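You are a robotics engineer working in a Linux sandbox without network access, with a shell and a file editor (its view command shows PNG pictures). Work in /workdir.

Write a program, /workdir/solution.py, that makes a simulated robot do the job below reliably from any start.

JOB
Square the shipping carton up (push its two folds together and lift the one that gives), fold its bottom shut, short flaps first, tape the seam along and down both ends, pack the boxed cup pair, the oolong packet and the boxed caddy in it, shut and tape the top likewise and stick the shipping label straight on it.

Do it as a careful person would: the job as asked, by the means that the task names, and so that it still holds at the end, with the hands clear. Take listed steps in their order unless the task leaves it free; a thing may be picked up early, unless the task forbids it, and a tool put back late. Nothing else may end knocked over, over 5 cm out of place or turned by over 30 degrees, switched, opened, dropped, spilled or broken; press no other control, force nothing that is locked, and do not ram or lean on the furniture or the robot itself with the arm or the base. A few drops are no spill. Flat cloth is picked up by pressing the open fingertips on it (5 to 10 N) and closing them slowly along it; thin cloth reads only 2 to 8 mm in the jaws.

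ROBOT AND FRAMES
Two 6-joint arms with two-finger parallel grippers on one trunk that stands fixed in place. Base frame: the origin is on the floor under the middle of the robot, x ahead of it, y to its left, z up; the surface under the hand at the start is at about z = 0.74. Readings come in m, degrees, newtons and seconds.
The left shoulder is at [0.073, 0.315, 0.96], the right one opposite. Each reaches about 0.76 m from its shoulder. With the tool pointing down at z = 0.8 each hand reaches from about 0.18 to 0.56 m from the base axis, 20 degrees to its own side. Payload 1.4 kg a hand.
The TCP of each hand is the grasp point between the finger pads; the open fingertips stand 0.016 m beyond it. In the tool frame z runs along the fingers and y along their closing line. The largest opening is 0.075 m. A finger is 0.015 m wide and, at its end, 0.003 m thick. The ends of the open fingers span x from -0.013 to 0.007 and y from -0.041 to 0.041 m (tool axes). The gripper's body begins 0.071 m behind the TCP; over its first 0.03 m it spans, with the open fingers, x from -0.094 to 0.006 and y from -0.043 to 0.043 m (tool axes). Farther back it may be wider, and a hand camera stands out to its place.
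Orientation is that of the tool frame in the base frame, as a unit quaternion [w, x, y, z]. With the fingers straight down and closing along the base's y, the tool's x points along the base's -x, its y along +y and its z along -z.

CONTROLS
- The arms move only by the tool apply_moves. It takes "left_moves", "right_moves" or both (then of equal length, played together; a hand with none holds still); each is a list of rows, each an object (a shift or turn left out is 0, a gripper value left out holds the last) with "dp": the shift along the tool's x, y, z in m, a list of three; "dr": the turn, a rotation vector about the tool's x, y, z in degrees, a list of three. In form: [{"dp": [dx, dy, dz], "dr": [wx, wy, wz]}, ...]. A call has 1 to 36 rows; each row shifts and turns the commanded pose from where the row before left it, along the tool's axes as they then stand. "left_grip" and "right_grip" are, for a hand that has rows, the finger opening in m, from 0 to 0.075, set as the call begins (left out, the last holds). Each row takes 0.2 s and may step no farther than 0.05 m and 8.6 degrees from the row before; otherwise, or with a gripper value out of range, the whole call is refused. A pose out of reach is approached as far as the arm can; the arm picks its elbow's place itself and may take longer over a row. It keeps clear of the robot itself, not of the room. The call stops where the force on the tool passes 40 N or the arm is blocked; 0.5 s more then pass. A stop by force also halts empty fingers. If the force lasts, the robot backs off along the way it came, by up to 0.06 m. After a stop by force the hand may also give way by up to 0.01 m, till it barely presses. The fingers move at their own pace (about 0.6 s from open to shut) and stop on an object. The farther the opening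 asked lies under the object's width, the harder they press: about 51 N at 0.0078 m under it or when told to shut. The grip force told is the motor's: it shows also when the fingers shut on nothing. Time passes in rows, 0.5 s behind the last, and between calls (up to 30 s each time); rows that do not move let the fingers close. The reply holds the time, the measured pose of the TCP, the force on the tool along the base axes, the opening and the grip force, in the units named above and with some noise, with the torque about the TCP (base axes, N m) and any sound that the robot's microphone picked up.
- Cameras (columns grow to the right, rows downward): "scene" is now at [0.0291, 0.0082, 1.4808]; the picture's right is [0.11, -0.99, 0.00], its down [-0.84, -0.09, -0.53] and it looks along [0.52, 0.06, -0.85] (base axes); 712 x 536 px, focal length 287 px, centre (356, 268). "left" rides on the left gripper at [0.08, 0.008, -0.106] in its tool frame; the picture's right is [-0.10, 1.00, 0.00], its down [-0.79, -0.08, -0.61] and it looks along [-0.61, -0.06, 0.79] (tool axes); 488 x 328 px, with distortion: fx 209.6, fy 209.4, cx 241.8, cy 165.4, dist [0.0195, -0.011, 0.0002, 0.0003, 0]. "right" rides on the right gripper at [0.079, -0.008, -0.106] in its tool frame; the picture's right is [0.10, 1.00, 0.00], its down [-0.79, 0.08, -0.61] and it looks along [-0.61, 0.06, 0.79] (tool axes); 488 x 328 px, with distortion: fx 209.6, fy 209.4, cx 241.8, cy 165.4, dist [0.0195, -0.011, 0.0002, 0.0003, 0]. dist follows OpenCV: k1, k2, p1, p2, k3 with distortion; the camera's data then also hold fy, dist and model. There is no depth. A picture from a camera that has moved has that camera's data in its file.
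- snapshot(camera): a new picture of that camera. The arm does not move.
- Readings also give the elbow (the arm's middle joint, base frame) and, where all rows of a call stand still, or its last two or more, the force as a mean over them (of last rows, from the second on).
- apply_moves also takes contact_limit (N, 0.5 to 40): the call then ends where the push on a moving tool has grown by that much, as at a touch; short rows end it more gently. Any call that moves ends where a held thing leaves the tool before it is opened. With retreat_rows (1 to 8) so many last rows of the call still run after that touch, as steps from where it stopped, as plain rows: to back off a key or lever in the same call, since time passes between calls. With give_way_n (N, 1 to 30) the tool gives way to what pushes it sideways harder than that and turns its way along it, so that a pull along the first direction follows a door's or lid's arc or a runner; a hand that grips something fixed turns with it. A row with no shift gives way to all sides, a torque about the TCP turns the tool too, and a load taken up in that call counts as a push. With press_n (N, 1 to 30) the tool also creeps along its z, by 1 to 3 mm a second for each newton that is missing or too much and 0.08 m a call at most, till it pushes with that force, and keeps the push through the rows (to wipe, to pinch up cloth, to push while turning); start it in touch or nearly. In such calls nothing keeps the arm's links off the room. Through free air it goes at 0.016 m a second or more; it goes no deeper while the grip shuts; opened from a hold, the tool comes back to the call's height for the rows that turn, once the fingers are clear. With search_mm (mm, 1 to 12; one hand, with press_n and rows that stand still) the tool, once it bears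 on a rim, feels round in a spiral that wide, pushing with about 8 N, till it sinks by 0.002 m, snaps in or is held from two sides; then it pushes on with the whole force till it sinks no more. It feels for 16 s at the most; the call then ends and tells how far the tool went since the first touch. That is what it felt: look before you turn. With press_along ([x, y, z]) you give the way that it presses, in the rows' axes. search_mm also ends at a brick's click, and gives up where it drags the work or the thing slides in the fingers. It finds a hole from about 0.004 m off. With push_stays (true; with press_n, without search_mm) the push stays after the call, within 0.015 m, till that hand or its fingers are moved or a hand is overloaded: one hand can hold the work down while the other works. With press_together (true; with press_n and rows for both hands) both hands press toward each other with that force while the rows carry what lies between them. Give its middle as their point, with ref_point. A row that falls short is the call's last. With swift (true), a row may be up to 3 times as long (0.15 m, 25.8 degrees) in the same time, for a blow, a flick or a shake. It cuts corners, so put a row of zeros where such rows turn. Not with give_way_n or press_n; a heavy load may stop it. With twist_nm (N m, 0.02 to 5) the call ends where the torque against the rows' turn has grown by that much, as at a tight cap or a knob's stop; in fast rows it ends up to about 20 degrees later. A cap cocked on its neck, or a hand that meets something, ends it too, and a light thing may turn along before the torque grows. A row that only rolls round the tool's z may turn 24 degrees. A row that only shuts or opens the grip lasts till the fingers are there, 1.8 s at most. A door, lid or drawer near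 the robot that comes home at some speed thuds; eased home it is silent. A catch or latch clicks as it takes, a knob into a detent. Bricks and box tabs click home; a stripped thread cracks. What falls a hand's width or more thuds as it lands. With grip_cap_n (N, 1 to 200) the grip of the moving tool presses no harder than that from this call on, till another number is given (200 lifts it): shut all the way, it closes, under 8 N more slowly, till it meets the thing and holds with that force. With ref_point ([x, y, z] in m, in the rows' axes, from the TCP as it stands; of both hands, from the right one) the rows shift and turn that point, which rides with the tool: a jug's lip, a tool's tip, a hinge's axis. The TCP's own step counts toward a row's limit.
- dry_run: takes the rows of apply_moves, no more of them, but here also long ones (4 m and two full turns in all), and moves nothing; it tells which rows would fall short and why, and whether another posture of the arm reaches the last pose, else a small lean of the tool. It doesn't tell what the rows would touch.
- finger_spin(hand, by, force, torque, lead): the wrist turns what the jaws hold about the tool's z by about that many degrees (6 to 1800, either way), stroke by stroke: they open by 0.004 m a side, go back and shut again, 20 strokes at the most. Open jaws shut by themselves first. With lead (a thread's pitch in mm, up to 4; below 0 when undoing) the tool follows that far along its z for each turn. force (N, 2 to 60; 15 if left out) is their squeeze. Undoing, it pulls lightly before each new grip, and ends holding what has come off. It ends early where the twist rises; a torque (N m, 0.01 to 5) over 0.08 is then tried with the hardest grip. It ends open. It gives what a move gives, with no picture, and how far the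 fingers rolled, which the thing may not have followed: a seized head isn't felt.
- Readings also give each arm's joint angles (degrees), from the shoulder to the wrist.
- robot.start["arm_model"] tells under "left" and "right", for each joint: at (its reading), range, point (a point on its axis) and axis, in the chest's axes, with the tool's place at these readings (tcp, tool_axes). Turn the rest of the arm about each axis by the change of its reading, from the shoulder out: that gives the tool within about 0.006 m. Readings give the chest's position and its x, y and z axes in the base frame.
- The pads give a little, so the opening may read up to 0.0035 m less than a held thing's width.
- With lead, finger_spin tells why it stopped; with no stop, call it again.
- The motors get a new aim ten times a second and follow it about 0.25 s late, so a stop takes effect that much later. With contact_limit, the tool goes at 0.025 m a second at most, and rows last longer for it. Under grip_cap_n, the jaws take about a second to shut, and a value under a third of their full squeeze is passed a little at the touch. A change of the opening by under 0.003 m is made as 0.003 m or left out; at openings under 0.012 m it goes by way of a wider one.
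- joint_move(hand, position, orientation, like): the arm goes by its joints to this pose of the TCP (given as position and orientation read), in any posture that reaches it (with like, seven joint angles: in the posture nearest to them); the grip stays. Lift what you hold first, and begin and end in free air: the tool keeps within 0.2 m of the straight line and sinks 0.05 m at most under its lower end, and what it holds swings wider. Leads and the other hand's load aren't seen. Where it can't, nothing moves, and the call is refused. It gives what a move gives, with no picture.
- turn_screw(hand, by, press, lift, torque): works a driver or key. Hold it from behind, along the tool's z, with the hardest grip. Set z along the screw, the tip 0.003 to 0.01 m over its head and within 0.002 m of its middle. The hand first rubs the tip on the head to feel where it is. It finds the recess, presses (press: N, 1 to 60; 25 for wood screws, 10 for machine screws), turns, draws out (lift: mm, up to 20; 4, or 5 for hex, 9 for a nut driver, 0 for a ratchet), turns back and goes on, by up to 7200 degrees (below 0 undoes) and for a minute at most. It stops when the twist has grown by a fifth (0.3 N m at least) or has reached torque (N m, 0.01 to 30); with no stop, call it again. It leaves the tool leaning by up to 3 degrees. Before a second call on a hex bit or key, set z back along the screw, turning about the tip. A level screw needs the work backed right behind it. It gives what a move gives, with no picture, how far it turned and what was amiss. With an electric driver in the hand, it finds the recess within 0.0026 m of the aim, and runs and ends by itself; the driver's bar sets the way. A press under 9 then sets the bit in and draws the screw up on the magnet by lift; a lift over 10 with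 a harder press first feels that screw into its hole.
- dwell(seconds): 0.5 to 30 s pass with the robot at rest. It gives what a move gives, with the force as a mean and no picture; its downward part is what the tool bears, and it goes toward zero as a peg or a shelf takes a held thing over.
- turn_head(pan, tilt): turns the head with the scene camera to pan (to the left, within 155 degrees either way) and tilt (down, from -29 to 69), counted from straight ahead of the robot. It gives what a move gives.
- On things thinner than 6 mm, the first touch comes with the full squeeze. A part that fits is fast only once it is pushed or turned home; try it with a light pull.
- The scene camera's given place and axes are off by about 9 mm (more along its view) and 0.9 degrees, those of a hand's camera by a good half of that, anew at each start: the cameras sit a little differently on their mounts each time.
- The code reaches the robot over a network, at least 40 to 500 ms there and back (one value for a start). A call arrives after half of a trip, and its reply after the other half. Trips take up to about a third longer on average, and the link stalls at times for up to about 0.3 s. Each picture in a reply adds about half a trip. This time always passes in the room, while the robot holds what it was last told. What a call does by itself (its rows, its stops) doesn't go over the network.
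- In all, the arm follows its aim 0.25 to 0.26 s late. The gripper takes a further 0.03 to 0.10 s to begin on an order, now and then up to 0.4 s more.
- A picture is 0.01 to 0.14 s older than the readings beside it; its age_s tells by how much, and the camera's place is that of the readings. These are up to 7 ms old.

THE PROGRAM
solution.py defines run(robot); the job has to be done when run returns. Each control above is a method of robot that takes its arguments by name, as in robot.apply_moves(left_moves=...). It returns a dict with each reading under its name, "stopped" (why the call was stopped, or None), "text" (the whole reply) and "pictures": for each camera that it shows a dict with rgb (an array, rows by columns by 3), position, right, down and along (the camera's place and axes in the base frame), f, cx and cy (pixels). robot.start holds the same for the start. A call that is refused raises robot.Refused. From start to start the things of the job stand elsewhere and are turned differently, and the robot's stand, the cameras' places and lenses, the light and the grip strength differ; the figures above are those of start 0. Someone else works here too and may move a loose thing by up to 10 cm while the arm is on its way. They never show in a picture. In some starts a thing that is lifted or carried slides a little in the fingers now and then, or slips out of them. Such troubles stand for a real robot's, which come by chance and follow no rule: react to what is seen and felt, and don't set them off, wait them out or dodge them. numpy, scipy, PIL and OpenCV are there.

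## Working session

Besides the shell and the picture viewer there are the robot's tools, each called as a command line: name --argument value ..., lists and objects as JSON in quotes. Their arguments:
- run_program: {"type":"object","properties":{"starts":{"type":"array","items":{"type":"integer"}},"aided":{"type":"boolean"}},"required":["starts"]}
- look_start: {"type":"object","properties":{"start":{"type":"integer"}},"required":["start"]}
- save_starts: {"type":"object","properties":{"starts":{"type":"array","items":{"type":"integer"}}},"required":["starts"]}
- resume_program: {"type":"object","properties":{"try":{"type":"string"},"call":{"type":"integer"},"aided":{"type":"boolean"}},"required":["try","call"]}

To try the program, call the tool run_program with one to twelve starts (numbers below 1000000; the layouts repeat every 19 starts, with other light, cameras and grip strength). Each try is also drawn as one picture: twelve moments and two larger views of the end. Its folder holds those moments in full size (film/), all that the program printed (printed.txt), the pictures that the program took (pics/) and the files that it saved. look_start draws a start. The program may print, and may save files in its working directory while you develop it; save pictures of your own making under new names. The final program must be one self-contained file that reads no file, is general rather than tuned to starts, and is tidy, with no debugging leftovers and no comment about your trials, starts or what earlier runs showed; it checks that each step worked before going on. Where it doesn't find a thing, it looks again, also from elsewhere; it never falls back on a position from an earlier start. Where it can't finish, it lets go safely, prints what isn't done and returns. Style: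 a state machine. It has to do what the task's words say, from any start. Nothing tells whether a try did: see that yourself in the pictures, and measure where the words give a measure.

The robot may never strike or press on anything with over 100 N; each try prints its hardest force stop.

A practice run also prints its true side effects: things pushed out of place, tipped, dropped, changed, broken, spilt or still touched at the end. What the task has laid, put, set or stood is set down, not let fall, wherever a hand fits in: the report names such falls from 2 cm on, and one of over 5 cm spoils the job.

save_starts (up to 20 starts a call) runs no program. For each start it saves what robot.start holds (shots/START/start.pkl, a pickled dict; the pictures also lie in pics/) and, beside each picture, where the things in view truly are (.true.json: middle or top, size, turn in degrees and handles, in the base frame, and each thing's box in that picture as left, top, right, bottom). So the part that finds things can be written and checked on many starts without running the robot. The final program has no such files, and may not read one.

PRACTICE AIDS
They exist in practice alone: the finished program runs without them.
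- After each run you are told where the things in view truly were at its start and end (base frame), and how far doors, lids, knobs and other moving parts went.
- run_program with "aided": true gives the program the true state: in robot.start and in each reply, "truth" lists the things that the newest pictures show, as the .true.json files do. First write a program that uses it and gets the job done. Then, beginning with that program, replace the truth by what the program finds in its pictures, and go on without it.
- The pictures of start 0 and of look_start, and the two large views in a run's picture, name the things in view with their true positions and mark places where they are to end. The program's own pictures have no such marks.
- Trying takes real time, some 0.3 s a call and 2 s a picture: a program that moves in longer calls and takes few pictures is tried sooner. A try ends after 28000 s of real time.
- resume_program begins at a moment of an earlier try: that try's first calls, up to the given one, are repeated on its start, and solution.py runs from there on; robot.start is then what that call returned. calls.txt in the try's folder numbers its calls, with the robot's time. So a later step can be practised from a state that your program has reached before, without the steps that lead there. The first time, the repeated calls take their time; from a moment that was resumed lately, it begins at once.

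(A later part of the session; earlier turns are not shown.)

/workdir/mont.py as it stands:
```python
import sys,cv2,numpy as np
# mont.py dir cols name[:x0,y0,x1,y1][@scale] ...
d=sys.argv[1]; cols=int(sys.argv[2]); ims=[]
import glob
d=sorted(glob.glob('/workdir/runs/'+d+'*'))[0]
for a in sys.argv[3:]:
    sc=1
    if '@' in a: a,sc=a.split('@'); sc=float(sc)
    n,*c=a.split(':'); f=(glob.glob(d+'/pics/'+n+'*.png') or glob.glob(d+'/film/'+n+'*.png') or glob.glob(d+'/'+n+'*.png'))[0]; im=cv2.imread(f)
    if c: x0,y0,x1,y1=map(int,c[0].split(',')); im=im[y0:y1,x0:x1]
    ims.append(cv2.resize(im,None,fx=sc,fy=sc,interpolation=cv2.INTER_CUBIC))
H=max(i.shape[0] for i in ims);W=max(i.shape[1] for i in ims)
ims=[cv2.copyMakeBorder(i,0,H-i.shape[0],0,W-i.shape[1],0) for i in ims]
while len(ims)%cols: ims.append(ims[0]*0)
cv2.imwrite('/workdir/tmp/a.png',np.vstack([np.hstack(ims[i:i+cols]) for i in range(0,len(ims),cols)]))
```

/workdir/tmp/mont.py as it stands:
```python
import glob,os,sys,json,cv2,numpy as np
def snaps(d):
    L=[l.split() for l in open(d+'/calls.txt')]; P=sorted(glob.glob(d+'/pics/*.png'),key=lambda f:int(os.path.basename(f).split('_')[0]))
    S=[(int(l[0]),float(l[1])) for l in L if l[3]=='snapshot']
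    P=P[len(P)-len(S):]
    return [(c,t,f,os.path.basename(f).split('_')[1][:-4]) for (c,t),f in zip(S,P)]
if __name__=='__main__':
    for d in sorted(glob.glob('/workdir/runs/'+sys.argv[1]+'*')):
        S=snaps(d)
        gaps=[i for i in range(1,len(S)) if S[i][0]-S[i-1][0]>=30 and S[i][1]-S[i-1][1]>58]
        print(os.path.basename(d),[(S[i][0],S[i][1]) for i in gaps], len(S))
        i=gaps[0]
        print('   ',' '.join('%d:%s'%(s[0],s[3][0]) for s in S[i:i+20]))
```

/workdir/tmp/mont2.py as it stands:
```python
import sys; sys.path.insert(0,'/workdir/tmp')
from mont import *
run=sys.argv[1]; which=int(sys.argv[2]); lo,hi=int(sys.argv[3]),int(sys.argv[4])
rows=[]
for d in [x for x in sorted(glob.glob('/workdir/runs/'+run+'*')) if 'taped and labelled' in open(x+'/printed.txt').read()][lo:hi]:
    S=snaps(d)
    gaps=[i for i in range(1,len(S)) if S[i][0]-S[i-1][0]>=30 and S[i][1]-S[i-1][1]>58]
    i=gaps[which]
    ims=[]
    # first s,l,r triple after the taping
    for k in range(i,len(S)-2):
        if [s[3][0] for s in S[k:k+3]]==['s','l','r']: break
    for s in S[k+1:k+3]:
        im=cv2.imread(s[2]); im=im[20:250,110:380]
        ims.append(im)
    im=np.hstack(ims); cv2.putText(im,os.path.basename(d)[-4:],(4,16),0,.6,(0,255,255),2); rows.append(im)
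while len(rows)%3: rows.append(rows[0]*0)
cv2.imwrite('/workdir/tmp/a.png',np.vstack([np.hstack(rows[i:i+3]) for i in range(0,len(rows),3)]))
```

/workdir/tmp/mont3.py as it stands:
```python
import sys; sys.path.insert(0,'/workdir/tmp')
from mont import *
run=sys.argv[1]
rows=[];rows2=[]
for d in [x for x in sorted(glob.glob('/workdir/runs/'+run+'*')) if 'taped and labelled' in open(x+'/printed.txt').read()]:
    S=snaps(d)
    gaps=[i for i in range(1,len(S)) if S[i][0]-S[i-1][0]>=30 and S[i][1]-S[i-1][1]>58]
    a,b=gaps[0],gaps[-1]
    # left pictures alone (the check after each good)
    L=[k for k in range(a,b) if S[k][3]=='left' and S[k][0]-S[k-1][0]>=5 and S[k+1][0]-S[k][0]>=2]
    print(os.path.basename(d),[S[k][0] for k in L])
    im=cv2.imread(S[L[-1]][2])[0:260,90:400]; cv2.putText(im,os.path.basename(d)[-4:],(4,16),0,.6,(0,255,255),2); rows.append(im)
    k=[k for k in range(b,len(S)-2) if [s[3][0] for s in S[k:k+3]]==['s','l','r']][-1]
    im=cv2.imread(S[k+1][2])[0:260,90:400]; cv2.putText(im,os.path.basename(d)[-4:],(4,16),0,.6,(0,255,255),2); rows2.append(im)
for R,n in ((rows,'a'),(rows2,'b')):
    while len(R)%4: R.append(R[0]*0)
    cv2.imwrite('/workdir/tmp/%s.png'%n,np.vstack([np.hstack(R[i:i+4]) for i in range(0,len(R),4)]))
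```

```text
truly, at the start (base frame, m): shipping carton middle [0.373, 0.114, 0.742], turned -89.0 degrees; boxed cup pair middle [0.375, 0.378, 0.759], turned 131.0 degrees; shipping carton inside top [0.331, 0.113, 0.813], turned -89.0 degrees; oolong packet middle [0.57, 0.375, 0.757], turned -46.0 degrees; boxed caddy middle [0.366, 0.268, 0.76], turned -126.0 degrees; shipping label middle [0.583, -0.34, 0.815], turned -87.0 degrees; shipping carton back bottom flap middle [0.293, -0.028, 0.751], turned to 0.0 degrees (shut 90.0, open 0.0); shipping carton back wall middle [0.376, -0.026, 0.751], turned to 178.0 degrees (shut 90.0, open 0.0); shipping carton front bottom flap middle [0.29, 0.112, 0.742], turned to 0.0 degrees (shut 90.0, open 0.0); shipping carton left bottom flap middle [0.293, 0.142, 0.748], turned to 0.0 degrees (shut 90.0, open 0.0); shipping carton left wall middle [0.373, 0.144, 0.748], turned to 2.0 degrees (shut 90.0, open 0.0); shipping carton left top flap middle [0.453, 0.146, 0.748], turned to 0.0 degrees (shut 90.0, open 0.0); shipping carton back top flap middle [0.46, -0.024, 0.751], turned to 0.0 degrees (shut 90.0, open 0.0); millstone lid middle [0.295, 0.51, 0.752], turned 90.0 degrees; millstone bowl middle [0.425, 0.524, 0.771], turned -30.0 degrees; shipping carton front top flap middle [0.457, 0.116, 0.742], turned to 0.0 degrees (shut 90.0, open 0.0)
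truly, at the end (base frame, m): shipping carton middle [0.478, -0.012, 0.79], turned -85.0 degrees; shipping label middle [0.369, -0.022, 0.84], turned 6.0 degrees; tasting cup middle [0.19, -0.5, 0.754], turned 90.0 degrees; tasting cup middle [0.27, -0.5, 0.754], turned 90.0 degrees; millstone lid middle [0.295, 0.51, 0.752], turned 90.0 degrees; tasting cup middle [0.35, -0.5, 0.754], turned 90.0 degrees; tasting cup middle [0.19, -0.58, 0.754], turned 90.0 degrees; tasting cup middle [0.27, -0.58, 0.754], turned 90.0 degrees; infuser basket middle [0.285, 0.6, 0.758], turned 90.0 degrees; millstone bowl middle [0.425, 0.524, 0.771], turned -30.0 degrees; tasting cup middle [0.35, -0.58, 0.754], turned 90.0 degrees; red tape gun middle [0.379, -0.229, 0.769], turned 1.0 degrees; little teapot middle [0.439, -0.544, 0.765], turned -82.0 degrees; shipping carton right wall middle [0.415, -0.12, 0.79], turned to 90.0 degrees (shut 90.0, open 0.0); parts holder middle [0.285, 0.725, 0.757], turned -90.0 degrees; shipping carton right top flap middle [0.412, -0.084, 0.834], turned to 89.8 degrees (shut 90.0, open 0.0)
truly, parts that move: shipping carton back bottom flap turns from 90 (shut) to 0 (open) degrees: 0 at the start, 0 to 90.3 on the way, 90 at the end; shipping carton back wall turns from 90 (shut) to 0 (open) degrees: 178 at the start, 45 to 178 on the way, 90 at the end; shipping carton front bottom flap turns from 90 (shut) to 0 (open) degrees: 0 at the start, 0 to 90.3 on the way, 90 at the end; shipping carton left bottom flap turns from 90 (shut) to 0 (open) degrees: 0 at the start, 0 to 105.9 on the way, 89.7 at the end; shipping carton left wall turns from 90 (shut) to 0 (open) degrees: 2 at the start, 2 to 135 on the way, 90 at the end; shipping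 carton left top flap turns from 90 (shut) to 0 (open) degrees: 0 at the start, 0 to 101.3 on the way, 89.8 at the end; shipping carton back top flap turns from 90 (shut) to 0 (open) degrees: 0 at the start, 0 to 90.3 on the way, 90.1 at the end; shipping carton front top flap turns from 90 (shut) to 0 (open) degrees: 0 at the start, -4.1 to 90.3 on the way, 90.1 at the end
taping the top: the tape gun has slid in the fingers
putting the tape gun back: what the right hand held has slipped out
the carton is packed, taped and labelled

start 1057: the program ran to its end; ended at 2316 s after 1067 calls; force stops 0; side effects: none; picture: runs/115_start1057/film.png
truly, at the start (base frame, m): shipping carton middle [0.335, -0.025, 0.742], turned -90.0 degrees; boxed cup pair middle [0.235, 0.18, 0.759], turned -90.0 degrees; shipping carton inside top [0.293, -0.025, 0.813], turned -90.0 degrees; oolong packet middle [0.317, 0.211, 0.757], turned 65.0 degrees; boxed caddy middle [0.458, 0.201, 0.76], turned -139.0 degrees; shipping label middle [0.528, -0.435, 0.815], turned -90.0 degrees; shipping carton back wall middle [0.335, -0.165, 0.751], turned to 178.0 degrees (shut 90.0, open 0.0); shipping carton back bottom flap middle [0.251, -0.165, 0.751], turned to 0.0 degrees (shut 90.0, open 0.0); shipping carton back top flap middle [0.419, -0.165, 0.751], turned to 0.0 degrees (shut 90.0, open 0.0); shipping carton front bottom flap middle [0.251, -0.025, 0.742], turned to 0.0 degrees (shut 90.0, open 0.0); shipping carton left wall middle [0.335, 0.005, 0.748], turned to 2.0 degrees (shut 90.0, open 0.0); shipping carton left bottom flap middle [0.255, 0.005, 0.748], turned to 0.0 degrees (shut 90.0, open 0.0); shipping carton front top flap middle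 [0.419, -0.025, 0.742], turned to 0.0 degrees (shut 90.0, open 0.0); shipping carton left top flap middle [0.415, 0.005, 0.748], turned to 0.0 degrees (shut 90.0, open 0.0); carton leaflet middle [0.575, -0.045, 0.886], turned -90.0 degrees; red tape gun middle [0.329, -0.39, 0.769], turned 0.0 degrees
truly, at the end (base frame, m): shipping carton middle [0.428, -0.131, 0.79], turned -86.0 degrees; shipping label middle [0.316, -0.14, 0.841], turned 6.0 degrees; millstone lid middle [0.245, 0.41, 0.752], turned 90.0 degrees; infuser basket middle [0.235, 0.5, 0.758], turned 90.0 degrees; red tape gun middle [0.329, -0.392, 0.769], turned -1.0 degrees; crank handle middle [0.235, 0.579, 0.77], turned 90.0 degrees; millstone bowl middle [0.375, 0.424, 0.771], turned -30.0 degrees; shipping carton right top flap middle [0.362, -0.202, 0.834], turned to 89.8 degrees (shut 90.0, open 0.0); shipping carton right wall middle [0.364, -0.238, 0.79], turned to 89.9 degrees (shut 90.0, open 0.0); tasting cup middle [0.22, -0.6, 0.754], turned 90.0 degrees; tasting cup middle [0.14, -0.6, 0.754], turned 90.0 degrees; tasting cup middle [0.3, -0.6, 0.754], turned 90.0 degrees; shipping carton back top flap middle [0.321, -0.139, 0.838], turned to 90.1 degrees (shut 90.0, open 0.0); parts holder middle [0.235, 0.625, 0.757], turned -90.0 degrees; shipping carton back wall middle [0.285, -0.142, 0.79], turned to 90.1 degrees (shut 90.0, open 0.0); brewer base middle [0.365, 0.605, 0.749], turned -90.0 degrees
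truly, parts that move: shipping carton back wall turns from 90 (shut) to 0 (open) degrees: 178 at the start, 45 to 178 on the way, 90.1 at the end; shipping carton back bottom flap turns from 90 (shut) to 0 (open) degrees: 0 at the start, 0 to 90.3 on the way, 90 at the end; shipping carton back top flap turns from 90 (shut) to 0 (open) degrees: 0 at the start, 0 to 90.3 on the way, 90.1 at the end; shipping carton front bottom flap turns from 90 (shut) to 0 (open) degrees: 0 at the start, 0 to 90.3 on the way, 90 at the end; shipping carton left wall turns from 90 (shut) to 0 (open) degrees: 2 at the start, 2 to 135 on the way, 89.9 at the end; shipping carton left bottom flap turns from 90 (shut) to 0 (open) degrees: 0 at the start, 0 to 105.9 on the way, 89.7 at the end; shipping carton front top flap turns from 90 (shut) to 0 (open) degrees: 0 at the start, -3.8 to 90.3 on the way, 90.1 at the end; shipping carton left top flap turns from 90 (shut) to 0 (open) degrees: 0 at the start, 0 to 101.3 on the way, 89.8 at the end
squaring the carton: what the right hand held has slipped out
packing: the boxed caddy lies on another side
packing: the boxed caddy lies on another side
packing: the boxed caddy lies on another side
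packing: the boxed caddy lies on another side
packing: the boxed caddy lies on another side
packing: the boxed caddy lies on another side
packing: the boxed caddy lies on another side
packing: the boxed caddy lies on another side
packing: the boxed caddy lies on another side
packing: the boxed caddy lies on another side
the carton is packed, taped and labelled

start 1058: the program ran to its end; ended at 1105 s after 607 calls; force stops 0; side effects: none; picture: runs/115_start1058/film.png
truly, at the start (base frame, m): shipping carton middle [0.314, 0.033, 0.742], turned -90.0 degrees; boxed cup pair middle [0.307, 0.403, 0.759], turned -68.0 degrees; shipping carton inside top [0.272, 0.033, 0.813], turned -90.0 degrees; oolong packet middle [0.216, 0.206, 0.757], turned -74.0 degrees; boxed caddy middle [0.419, 0.283, 0.76], turned 53.0 degrees; shipping label middle [0.537, -0.267, 0.815], turned -90.0 degrees; shipping carton back bottom flap middle [0.23, -0.107, 0.751], turned to 0.0 degrees (shut 90.0, open 0.0); shipping carton back wall middle [0.313, -0.107, 0.751], turned to 178.0 degrees (shut 90.0, open 0.0); shipping carton front bottom flap middle [0.23, 0.033, 0.742], turned to 0.0 degrees (shut 90.0, open 0.0); shipping carton left bottom flap middle [0.234, 0.063, 0.748], turned to 0.0 degrees (shut 90.0, open 0.0); shipping carton left wall middle [0.314, 0.063, 0.748], turned to 2.0 degrees (shut 90.0, open 0.0); shipping carton back top flap middle [0.397, -0.107, 0.751], turned to 0.0 degrees (shut 90.0, open 0.0); shipping carton front top flap middle [0.398, 0.033, 0.742], turned to 0.0 degrees (shut 90.0, open 0.0); shipping carton left top flap middle [0.394, 0.063, 0.748], turned to 0.0 degrees (shut 90.0, open 0.0); red tape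 gun middle [0.323, -0.274, 0.769], turned 2.0 degrees; carton leaflet middle [0.559, 0.095, 0.886], turned -88.0 degrees
truly, at the end (base frame, m): shipping carton middle [0.427, 0.073, 0.79], turned -102.0 degrees; boxed cup pair middle [0.362, 0.13, 0.766], turned -102.0 degrees; shipping carton inside top [0.357, 0.088, 0.748], turned -102.0 degrees; oolong packet middle [0.207, 0.326, 0.757], turned -87.0 degrees; boxed caddy middle [0.292, 0.424, 0.76], turned -180.0 degrees; shipping label middle [0.537, -0.267, 0.815], turned -90.0 degrees; tasting cup middle [0.14, -0.5, 0.754], turned 90.0 degrees; tasting cup middle [0.22, -0.5, 0.754], turned 90.0 degrees; millstone lid middle [0.245, 0.51, 0.752], turned 90.0 degrees; tasting cup middle [0.3, -0.5, 0.754], turned 90.0 degrees; infuser basket middle [0.235, 0.6, 0.758], turned 90.0 degrees; millstone bowl middle [0.375, 0.524, 0.771], turned -30.0 degrees; tasting cup middle [0.14, -0.58, 0.754], turned 90.0 degrees; tasting cup middle [0.22, -0.58, 0.754], turned 90.0 degrees; shipping carton left top flap middle [0.377, 0.187, 0.87], turned to 0.8 degrees (shut 90.0, open 0.0); red tape gun middle [0.325, -0.272, 0.769], turned 3.0 degrees
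truly, parts that move: shipping carton back bottom flap turns from 90 (shut) to 0 (open) degrees: 0 at the start, 0 to 90.3 on the way, 90 at the end; shipping carton back wall turns from 90 (shut) to 0 (open) degrees: 178 at the start, 45 to 178 on the way, 90.1 at the end; shipping carton front bottom flap turns from 90 (shut) to 0 (open) degrees: 0 at the start, 0 to 90.3 on the way, 90.1 at the end; shipping carton left bottom flap turns from 90 (shut) to 0 (open) degrees: 0 at the start, 0 to 105.1 on the way, 89.7 at the end; shipping carton left wall turns from 90 (shut) to 0 (open) degrees: 2 at the start, 2 to 135 on the way, 89.9 at the end; shipping carton back top flap turns from 90 (shut) to 0 (open) degrees: 0 at the start, 0 to 9.6 on the way, 0.9 at the end; shipping carton front top flap turns from 90 (shut) to 0 (open) degrees: 0 at the start, -3.6 to 2 on the way, 1 at the end; shipping carton left top flap turns from 90 (shut) to 0 (open) degrees: 0 at the start, 0 to 1.9 on the way, 0.8 at the end
squaring the carton: the oolong packet is not where it was
squaring the carton: the oolong packet is not where it was
packing: the arm was stopped on its way: out of reach
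packing: the arm was stopped on its way: out of reach
packing: the arm was stopped on its way: out of reach
packing: the arm was stopped on its way: out of reach
not done: packing, folding the top, taping the top, labelling, putting the tape gun back
```

```bash
cd /workdir; md5sum solution.py keep/v4.py
```

```text
407e3e088a3914fd053e0ce811776710  solution.py
407e3e088a3914fd053e0ce811776710  keep/v4.py
```

```bash
cd /workdir; timeout 40 python3 tmp/mont3.py 115; cp tmp/a.png tmp/a115.png; cp tmp/b.png tmp/b115.png
```

```text
115_start1047 [581, 605, 652]
115_start1048 [455, 480, 527]
115_start1049 [526, 565, 612]
115_start1050 [560, 585, 666]
115_start1051 [568, 607, 632]
115_start1053 [532, 556, 603]
115_start1054 [494, 518, 543]
115_start1055 [529, 568, 637]
115_start1056 [443, 490, 515]
115_start1057 [664, 688, 803]
```

run_program --starts '[1059,1060,1061,1062]'

```text
start 1059: the program ran to its end; ended at 1463 s after 791 calls; force stops 0; side effects: none; picture: runs/116_start1059/film.png
truly, at the start (base frame, m): shipping carton middle [0.324, 0.212, 0.742], turned -60.0 degrees; boxed cup pair middle [0.287, 0.46, 0.759], turned -79.0 degrees; shipping carton inside top [0.287, 0.191, 0.813], turned -60.0 degrees; oolong packet middle [0.381, 0.47, 0.757], turned 79.0 degrees; boxed caddy middle [0.541, 0.418, 0.76], turned 18.0 degrees; shipping label middle [0.577, -0.243, 0.815], turned -89.0 degrees; shipping carton back bottom flap middle [0.321, 0.049, 0.751], turned to 0.0 degrees (shut 90.0, open 0.0); shipping carton back wall middle [0.394, 0.091, 0.751], turned to 178.0 degrees (shut 90.0, open 0.0); shipping carton front bottom flap middle [0.251, 0.17, 0.742], turned to 0.0 degrees (shut 90.0, open 0.0); shipping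 carton left wall middle [0.309, 0.238, 0.748], turned to 2.0 degrees (shut 90.0, open 0.0); shipping carton left bottom flap middle [0.239, 0.198, 0.748], turned to 0.0 degrees (shut 90.0, open 0.0); shipping carton left top flap middle [0.378, 0.278, 0.748], turned to 0.0 degrees (shut 90.0, open 0.0); shipping carton front top flap middle [0.396, 0.254, 0.742], turned to 0.0 degrees (shut 90.0, open 0.0); shipping carton back top flap middle [0.466, 0.133, 0.751], turned to 0.0 degrees (shut 90.0, open 0.0); red tape gun middle [0.379, -0.19, 0.769], turned 0.0 degrees; carton leaflet middle [0.611, 0.135, 0.886], turned -86.0 degrees
truly, at the end (base frame, m): shipping carton middle [0.488, 0.027, 0.79], turned -85.0 degrees; shipping label middle [0.376, 0.021, 0.84], turned 5.0 degrees; tasting cup middle [0.19, -0.4, 0.754], turned 90.0 degrees; tasting cup middle [0.27, -0.4, 0.754], turned 90.0 degrees; tasting cup middle [0.19, -0.48, 0.754], turned 90.0 degrees; tasting cup middle [0.27, -0.48, 0.754], turned 90.0 degrees; tasting cup middle [0.35, -0.4, 0.754], turned 90.0 degrees; tasting cup middle [0.35, -0.48, 0.754], turned 90.0 degrees; millstone lid middle [0.295, 0.61, 0.752], turned 90.0 degrees; little teapot middle [0.439, -0.444, 0.765], turned -82.0 degrees; millstone bowl middle [0.425, 0.624, 0.771], turned -30.0 degrees; little teapot lid middle [0.445, -0.56, 0.754], turned 90.0 degrees; red tape gun middle [0.382, -0.188, 0.769], turned 0.0 degrees; infuser basket middle [0.285, 0.7, 0.758], turned 90.0 degrees; shipping carton left wall middle [0.408, 0.122, 0.79], turned to 90.0 degrees (shut 90.0, open 0.0); lined presentation box middle [0.28, -0.7, 0.759], turned -90.0 degrees
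truly, parts that move: shipping carton back bottom flap turns from 90 (shut) to 0 (open) degrees: 0 at the start, 0 to 90.3 on the way, 90 at the end; shipping carton back wall turns from 90 (shut) to 0 (open) degrees: 178 at the start, 45 to 178 on the way, 90 at the end; shipping carton front bottom flap turns from 90 (shut) to 0 (open) degrees: 0 at the start, 0 to 90.3 on the way, 90 at the end; shipping carton left wall turns from 90 (shut) to 0 (open) degrees: 2 at the start, 2 to 135 on the way, 90 at the end; shipping carton left bottom flap turns from 90 (shut) to 0 (open) degrees: 0 at the start, 0 to 106 on the way, 89.7 at the end; shipping carton left top flap turns from 90 (shut) to 0 (open) degrees: 0 at the start, 0 to 101.3 on the way, 89.8 at the end; shipping carton front top flap turns from 90 (shut) to 0 (open) degrees: 0 at the start, -4.4 to 90.3 on the way, 90.1 at the end; shipping carton back top flap turns from 90 (shut) to 0 (open) degrees: 0 at the start, 0 to 90.3 on the way, 90.1 at the end
the carton is packed, taped and labelled

start 1060: the program ran to its end; ended at 1317 s after 754 calls; force stops 0; side effects: none; picture: runs/116_start1060/film.png
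truly, at the start (base frame, m): shipping carton middle [0.402, 0.172, 0.742], turned -78.0 degrees; boxed cup pair middle [0.343, 0.381, 0.759], turned 157.0 degrees; shipping carton inside top [0.36, 0.163, 0.813], turned -78.0 degrees; oolong packet middle [0.322, 0.499, 0.757], turned -164.0 degrees; boxed caddy middle [0.521, 0.47, 0.76], turned -132.0 degrees; shipping label middle [0.634, -0.228, 0.815], turned -89.0 degrees; shipping carton back bottom flap middle [0.35, 0.017, 0.751], turned to 0.0 degrees (shut 90.0, open 0.0); shipping carton back wall middle [0.432, 0.035, 0.751], turned to 178.0 degrees (shut 90.0, open 0.0); shipping carton front bottom flap middle [0.32, 0.154, 0.742], turned to 0.0 degrees (shut 90.0, open 0.0); shipping carton left bottom flap middle [0.317, 0.184, 0.748], turned to 0.0 degrees (shut 90.0, open 0.0); shipping carton left wall middle [0.395, 0.201, 0.748], turned to 2.0 degrees (shut 90.0, open 0.0); red tape gun middle [0.428, -0.182, 0.769], turned 2.0 degrees; millstone lid middle [0.345, 0.61, 0.752], turned 90.0 degrees; shipping carton back top flap middle [0.513, 0.053, 0.751], turned to 0.0 degrees (shut 90.0, open 0.0); shipping carton front top flap middle [0.484, 0.19, 0.742], turned to 0.0 degrees (shut 90.0, open 0.0); shipping carton left top flap middle [0.473, 0.218, 0.748], turned to 0.0 degrees (shut 90.0, open 0.0)
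truly, at the end (base frame, m): shipping carton middle [0.506, 0.03, 0.79], turned -85.0 degrees; shipping label middle [0.402, 0.023, 0.84], turned 3.0 degrees; tasting cup middle [0.24, -0.4, 0.754], turned 90.0 degrees; tasting cup middle [0.24, -0.48, 0.754], turned 90.0 degrees; tasting cup middle [0.32, -0.4, 0.754], turned 90.0 degrees; tasting cup middle [0.32, -0.48, 0.754], turned 90.0 degrees; tasting cup middle [0.4, -0.4, 0.754], turned 90.0 degrees; tasting cup middle [0.4, -0.48, 0.754], turned 90.0 degrees; millstone lid middle [0.345, 0.61, 0.752], turned 90.0 degrees; little teapot middle [0.489, -0.443, 0.765], turned -82.0 degrees; lined presentation box middle [0.33, -0.7, 0.759], turned -90.0 degrees; shipping carton left wall middle [0.426, 0.125, 0.79], turned to 90.0 degrees (shut 90.0, open 0.0); red tape gun middle [0.429, -0.182, 0.769], turned 2.0 degrees; millstone bowl middle [0.475, 0.624, 0.771], turned -30.0 degrees; little teapot lid middle [0.495, -0.56, 0.754], turned 90.0 degrees; shipping carton left top flap middle [0.429, 0.089, 0.834], turned to 89.8 degrees (shut 90.0, open 0.0)
truly, parts that move: shipping carton back bottom flap turns from 90 (shut) to 0 (open) degrees: 0 at the start, 0 to 90.3 on the way, 90 at the end; shipping carton back wall turns from 90 (shut) to 0 (open) degrees: 178 at the start, 45 to 178 on the way, 90 at the end; shipping carton front bottom flap turns from 90 (shut) to 0 (open) degrees: 0 at the start, 0 to 90.3 on the way, 90 at the end; shipping carton left bottom flap turns from 90 (shut) to 0 (open) degrees: 0 at the start, -0.1 to 105.8 on the way, 89.7 at the end; shipping carton left wall turns from 90 (shut) to 0 (open) degrees: 2 at the start, 2 to 135 on the way, 90 at the end; shipping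 carton back top flap turns from 90 (shut) to 0 (open) degrees: 0 at the start, 0 to 90.4 on the way, 90.1 at the end; shipping carton front top flap turns from 90 (shut) to 0 (open) degrees: 0 at the start, -4.5 to 90.3 on the way, 90.1 at the end; shipping carton left top flap turns from 90 (shut) to 0 (open) degrees: 0 at the start, 0 to 101.3 on the way, 89.8 at the end
the carton is packed, taped and labelled

start 1061: the program ran to its end; ended at 1575 s after 866 calls; force stops 0; side effects: none; picture: runs/116_start1061/film.png
truly, at the start (base frame, m): shipping carton middle [0.313, 0.048, 0.742], turned -106.0 degrees; boxed cup pair middle [0.254, 0.289, 0.759], turned 83.0 degrees; shipping carton inside top [0.273, 0.06, 0.813], turned -106.0 degrees; oolong packet middle [0.356, 0.345, 0.757], turned 108.0 degrees; boxed caddy middle [0.407, 0.223, 0.76], turned -2.0 degrees; shipping label middle [0.532, -0.317, 0.815], turned -94.0 degrees; shipping carton back wall middle [0.275, -0.087, 0.751], turned to 178.0 degrees (shut 90.0, open 0.0); shipping carton back bottom flap middle [0.195, -0.064, 0.751], turned to 0.0 degrees (shut 90.0, open 0.0); shipping carton back top flap middle [0.356, -0.109, 0.751], turned to 0.0 degrees (shut 90.0, open 0.0); shipping carton front bottom flap middle [0.233, 0.071, 0.742], turned to 0.0 degrees (shut 90.0, open 0.0); shipping carton left wall middle [0.322, 0.077, 0.748], turned to 2.0 degrees (shut 90.0, open 0.0); shipping carton left bottom flap middle [0.245, 0.099, 0.748], turned to 0.0 degrees (shut 90.0, open 0.0); shipping carton front top flap middle [0.394, 0.025, 0.742], turned to 0.0 degrees (shut 90.0, open 0.0); shipping carton left top flap middle [0.398, 0.055, 0.748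], turned to 0.0 degrees (shut 90.0, open 0.0); carton leaflet middle [0.551, 0.13, 0.886], turned -86.0 degrees; red tape gun middle [0.332, -0.294, 0.769], turned -1.0 degrees
truly, at the end (base frame, m): shipping carton middle [0.438, -0.071, 0.79], turned -85.0 degrees; shipping label middle [0.332, -0.073, 0.84], turned 5.0 degrees; tasting cup middle [0.22, -0.5, 0.754], turned 90.0 degrees; millstone lid middle [0.245, 0.51, 0.752], turned 90.0 degrees; tasting cup middle [0.14, -0.5, 0.754], turned 90.0 degrees; tasting cup middle [0.3, -0.5, 0.754], turned 90.0 degrees; red tape gun middle [0.335, -0.294, 0.769], turned -2.0 degrees; tasting cup middle [0.22, -0.58, 0.754], turned 90.0 degrees; infuser basket middle [0.235, 0.6, 0.758], turned 90.0 degrees; millstone bowl middle [0.375, 0.524, 0.771], turned -30.0 degrees; tasting cup middle [0.14, -0.58, 0.754], turned 90.0 degrees; tasting cup middle [0.3, -0.58, 0.754], turned 90.0 degrees; little teapot middle [0.389, -0.544, 0.765], turned -82.0 degrees; shipping carton right wall middle [0.375, -0.178, 0.79], turned to 89.9 degrees (shut 90.0, open 0.0); crank handle middle [0.235, 0.679, 0.77], turned 90.0 degrees; shipping carton right top flap middle [0.372, -0.143, 0.834], turned to 89.8 degrees (shut 90.0, open 0.0)
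truly, parts that move: shipping carton back wall turns from 90 (shut) to 0 (open) degrees: 178 at the start, 45 to 178 on the way, 90.1 at the end; shipping carton back bottom flap turns from 90 (shut) to 0 (open) degrees: 0 at the start, 0 to 90.3 on the way, 90 at the end; shipping carton back top flap turns from 90 (shut) to 0 (open) degrees: 0 at the start, 0 to 90.3 on the way, 90.1 at the end; shipping carton front bottom flap turns from 90 (shut) to 0 (open) degrees: 0 at the start, 0 to 90.3 on the way, 90 at the end; shipping carton left wall turns from 90 (shut) to 0 (open) degrees: 2 at the start, 2 to 135 on the way, 89.9 at the end; shipping carton left bottom flap turns from 90 (shut) to 0 (open) degrees: 0 at the start, 0 to 104.9 on the way, 89.7 at the end; shipping carton front top flap turns from 90 (shut) to 0 (open) degrees: 0 at the start, -6.2 to 90.3 on the way, 90.1 at the end; shipping carton left top flap turns from 90 (shut) to 0 (open) degrees: 0 at the start, 0 to 101.3 on the way, 89.8 at the end
the carton is packed, taped and labelled

start 1062: the program ran to its end; ended at 1733 s after 804 calls; force stops 0; side effects: none; picture: runs/116_start1062/film.png
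truly, at the start (base frame, m): shipping carton middle [0.385, 0.075, 0.742], turned -90.0 degrees; boxed cup pair middle [0.258, 0.332, 0.759], turned 117.0 degrees; shipping carton inside top [0.343, 0.075, 0.813], turned -90.0 degrees; oolong packet middle [0.493, 0.249, 0.757], turned 159.0 degrees; boxed caddy middle [0.468, 0.356, 0.76], turned -118.0 degrees; shipping label middle [0.578, -0.335, 0.815], turned -90.0 degrees; shipping carton back bottom flap middle [0.301, -0.065, 0.751], turned to 0.0 degrees (shut 90.0, open 0.0); shipping carton back wall middle [0.385, -0.065, 0.751], turned to 178.0 degrees (shut 90.0, open 0.0); shipping carton front bottom flap middle [0.301, 0.075, 0.742], turned to 0.0 degrees (shut 90.0, open 0.0); shipping carton left bottom flap middle [0.305, 0.105, 0.748], turned to 0.0 degrees (shut 90.0, open 0.0); shipping carton left wall middle [0.385, 0.105, 0.748], turned to 2.0 degrees (shut 90.0, open 0.0); shipping carton back top flap middle [0.469, -0.065, 0.751], turned to 0.0 degrees (shut 90.0, open 0.0); shipping carton front top flap middle [0.469, 0.075, 0.742], turned to 0.0 degrees (shut 90.0, open 0.0); shipping carton left top flap middle [0.465, 0.105, 0.748], turned to 0.0 degrees (shut 90.0, open 0.0); red tape gun middle [0.379, -0.29, 0.769], turned 0.0 degrees; carton leaflet middle [0.625, 0.055, 0.886], turned -90.0 degrees
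truly, at the end (base frame, m): shipping carton middle [0.471, -0.075, 0.79], turned -86.0 degrees; shipping label middle [0.364, -0.082, 0.84], turned 3.0 degrees; tasting cup middle [0.19, -0.5, 0.754], turned 90.0 degrees; tasting cup middle [0.27, -0.5, 0.754], turned 90.0 degrees; millstone lid middle [0.295, 0.51, 0.752], turned 90.0 degrees; tasting cup middle [0.35, -0.5, 0.754], turned 90.0 degrees; tasting cup middle [0.19, -0.58, 0.754], turned 90.0 degrees; tasting cup middle [0.27, -0.58, 0.754], turned 90.0 degrees; infuser basket middle [0.285, 0.6, 0.758], turned 90.0 degrees; red tape gun middle [0.383, -0.29, 0.769], turned 0.0 degrees; millstone bowl middle [0.425, 0.524, 0.771], turned -30.0 degrees; tasting cup middle [0.35, -0.58, 0.754], turned 90.0 degrees; little teapot middle [0.439, -0.544, 0.765], turned -82.0 degrees; shipping carton right wall middle [0.407, -0.182, 0.79], turned to 90.0 degrees (shut 90.0, open 0.0); shipping carton right top flap middle [0.404, -0.147, 0.834], turned to 89.8 degrees (shut 90.0, open 0.0); shipping carton back top flap middle [0.363, -0.083, 0.838], turned to 90.1 degrees (shut 90.0, open 0.0)
truly, parts that move: shipping carton back bottom flap turns from 90 (shut) to 0 (open) degrees: 0 at the start, -1.5 to 90.3 on the way, 90 at the end; shipping carton back wall turns from 90 (shut) to 0 (open) degrees: 178 at the start, 45 to 178 on the way, 90 at the end; shipping carton front bottom flap turns from 90 (shut) to 0 (open) degrees: 0 at the start, 0 to 90.3 on the way, 90 at the end; shipping carton left bottom flap turns from 90 (shut) to 0 (open) degrees: 0 at the start, 0 to 105.6 on the way, 89.7 at the end; shipping carton left wall turns from 90 (shut) to 0 (open) degrees: 2 at the start,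 2 to 135 on the way, 90 at the end; shipping carton back top flap turns from 90 (shut) to 0 (open) degrees: 0 at the start, 0 to 90.4 on the way, 90.1 at the end; shipping carton front top flap turns from 90 (shut) to 0 (open) degrees: 0 at the start, -5.4 to 90.3 on the way, 90.1 at the end; shipping carton left top flap turns from 90 (shut) to 0 (open) degrees: 0 at the start, 0 to 101.4 on the way, 89.8 at the end
the carton is packed, taped and labelled
```

```bash
cd /workdir; timeout 40 python3 tmp/mont3.py 116; cp tmp/a.png tmp/a116.png; cp tmp/b.png tmp/b116.png; for r in 115 116; do timeout 30 python3 tmp/mont2.py $r 0 0 12 >/dev/null; cp tmp/a.png tmp/bot$r.png; timeout 30 python3 tmp/mont2.py $r -1 0 12 >/dev/null; cp tmp/a.png tmp/top$r.png; done; for s in 1053 1054 1055 1056 1057 1058; do echo "== $s"; sort runs/115_start$s/printed.txt | uniq -c | cut -c1-160; done; for s in 1059 1060 1061 1062; do echo "== $s"; sort runs/116_start$s/printed.txt | uniq -c | cut -c1-160; done
```

```text
116_start1059 [475, 499, 547]
116_start1060 [467, 491, 515]
116_start1061 [521, 560, 607]
116_start1062 [489, 536, 561]
== 1053
      2 squaring the carton: the arm was stopped on its way: out of reach
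      1 squaring the carton: the boxed cup pair is not where it was
      1 squaring the carton: the carton is not square
      1 the carton is packed, taped and labelled
== 1054
      1 the carton is packed, taped and labelled
== 1055
      1 packing: what the left hand held has slipped out
      1 the carton is packed, taped and labelled
== 1056
      1 putting the tape gun back: what the right hand held has slipped out
      1 taping the top: the tape gun has slid in the fingers
      1 the carton is packed, taped and labelled
== 1057
     10 packing: the boxed caddy lies on another side
      1 squaring the carton: what the right hand held has slipped out
      1 the carton is packed, taped and labelled
== 1058
      1 not done: packing, folding the top, taping the top, labelling, putting the tape gun back
      4 packing: the arm was stopped on its way: out of reach
      2 squaring the carton: the oolong packet is not where it was
== 1059
      1 the carton is packed, taped and labelled
== 1060
      1 the carton is packed, taped and labelled
== 1061
      1 the carton is packed, taped and labelled
== 1062
      1 the carton is packed, taped and labelled
```

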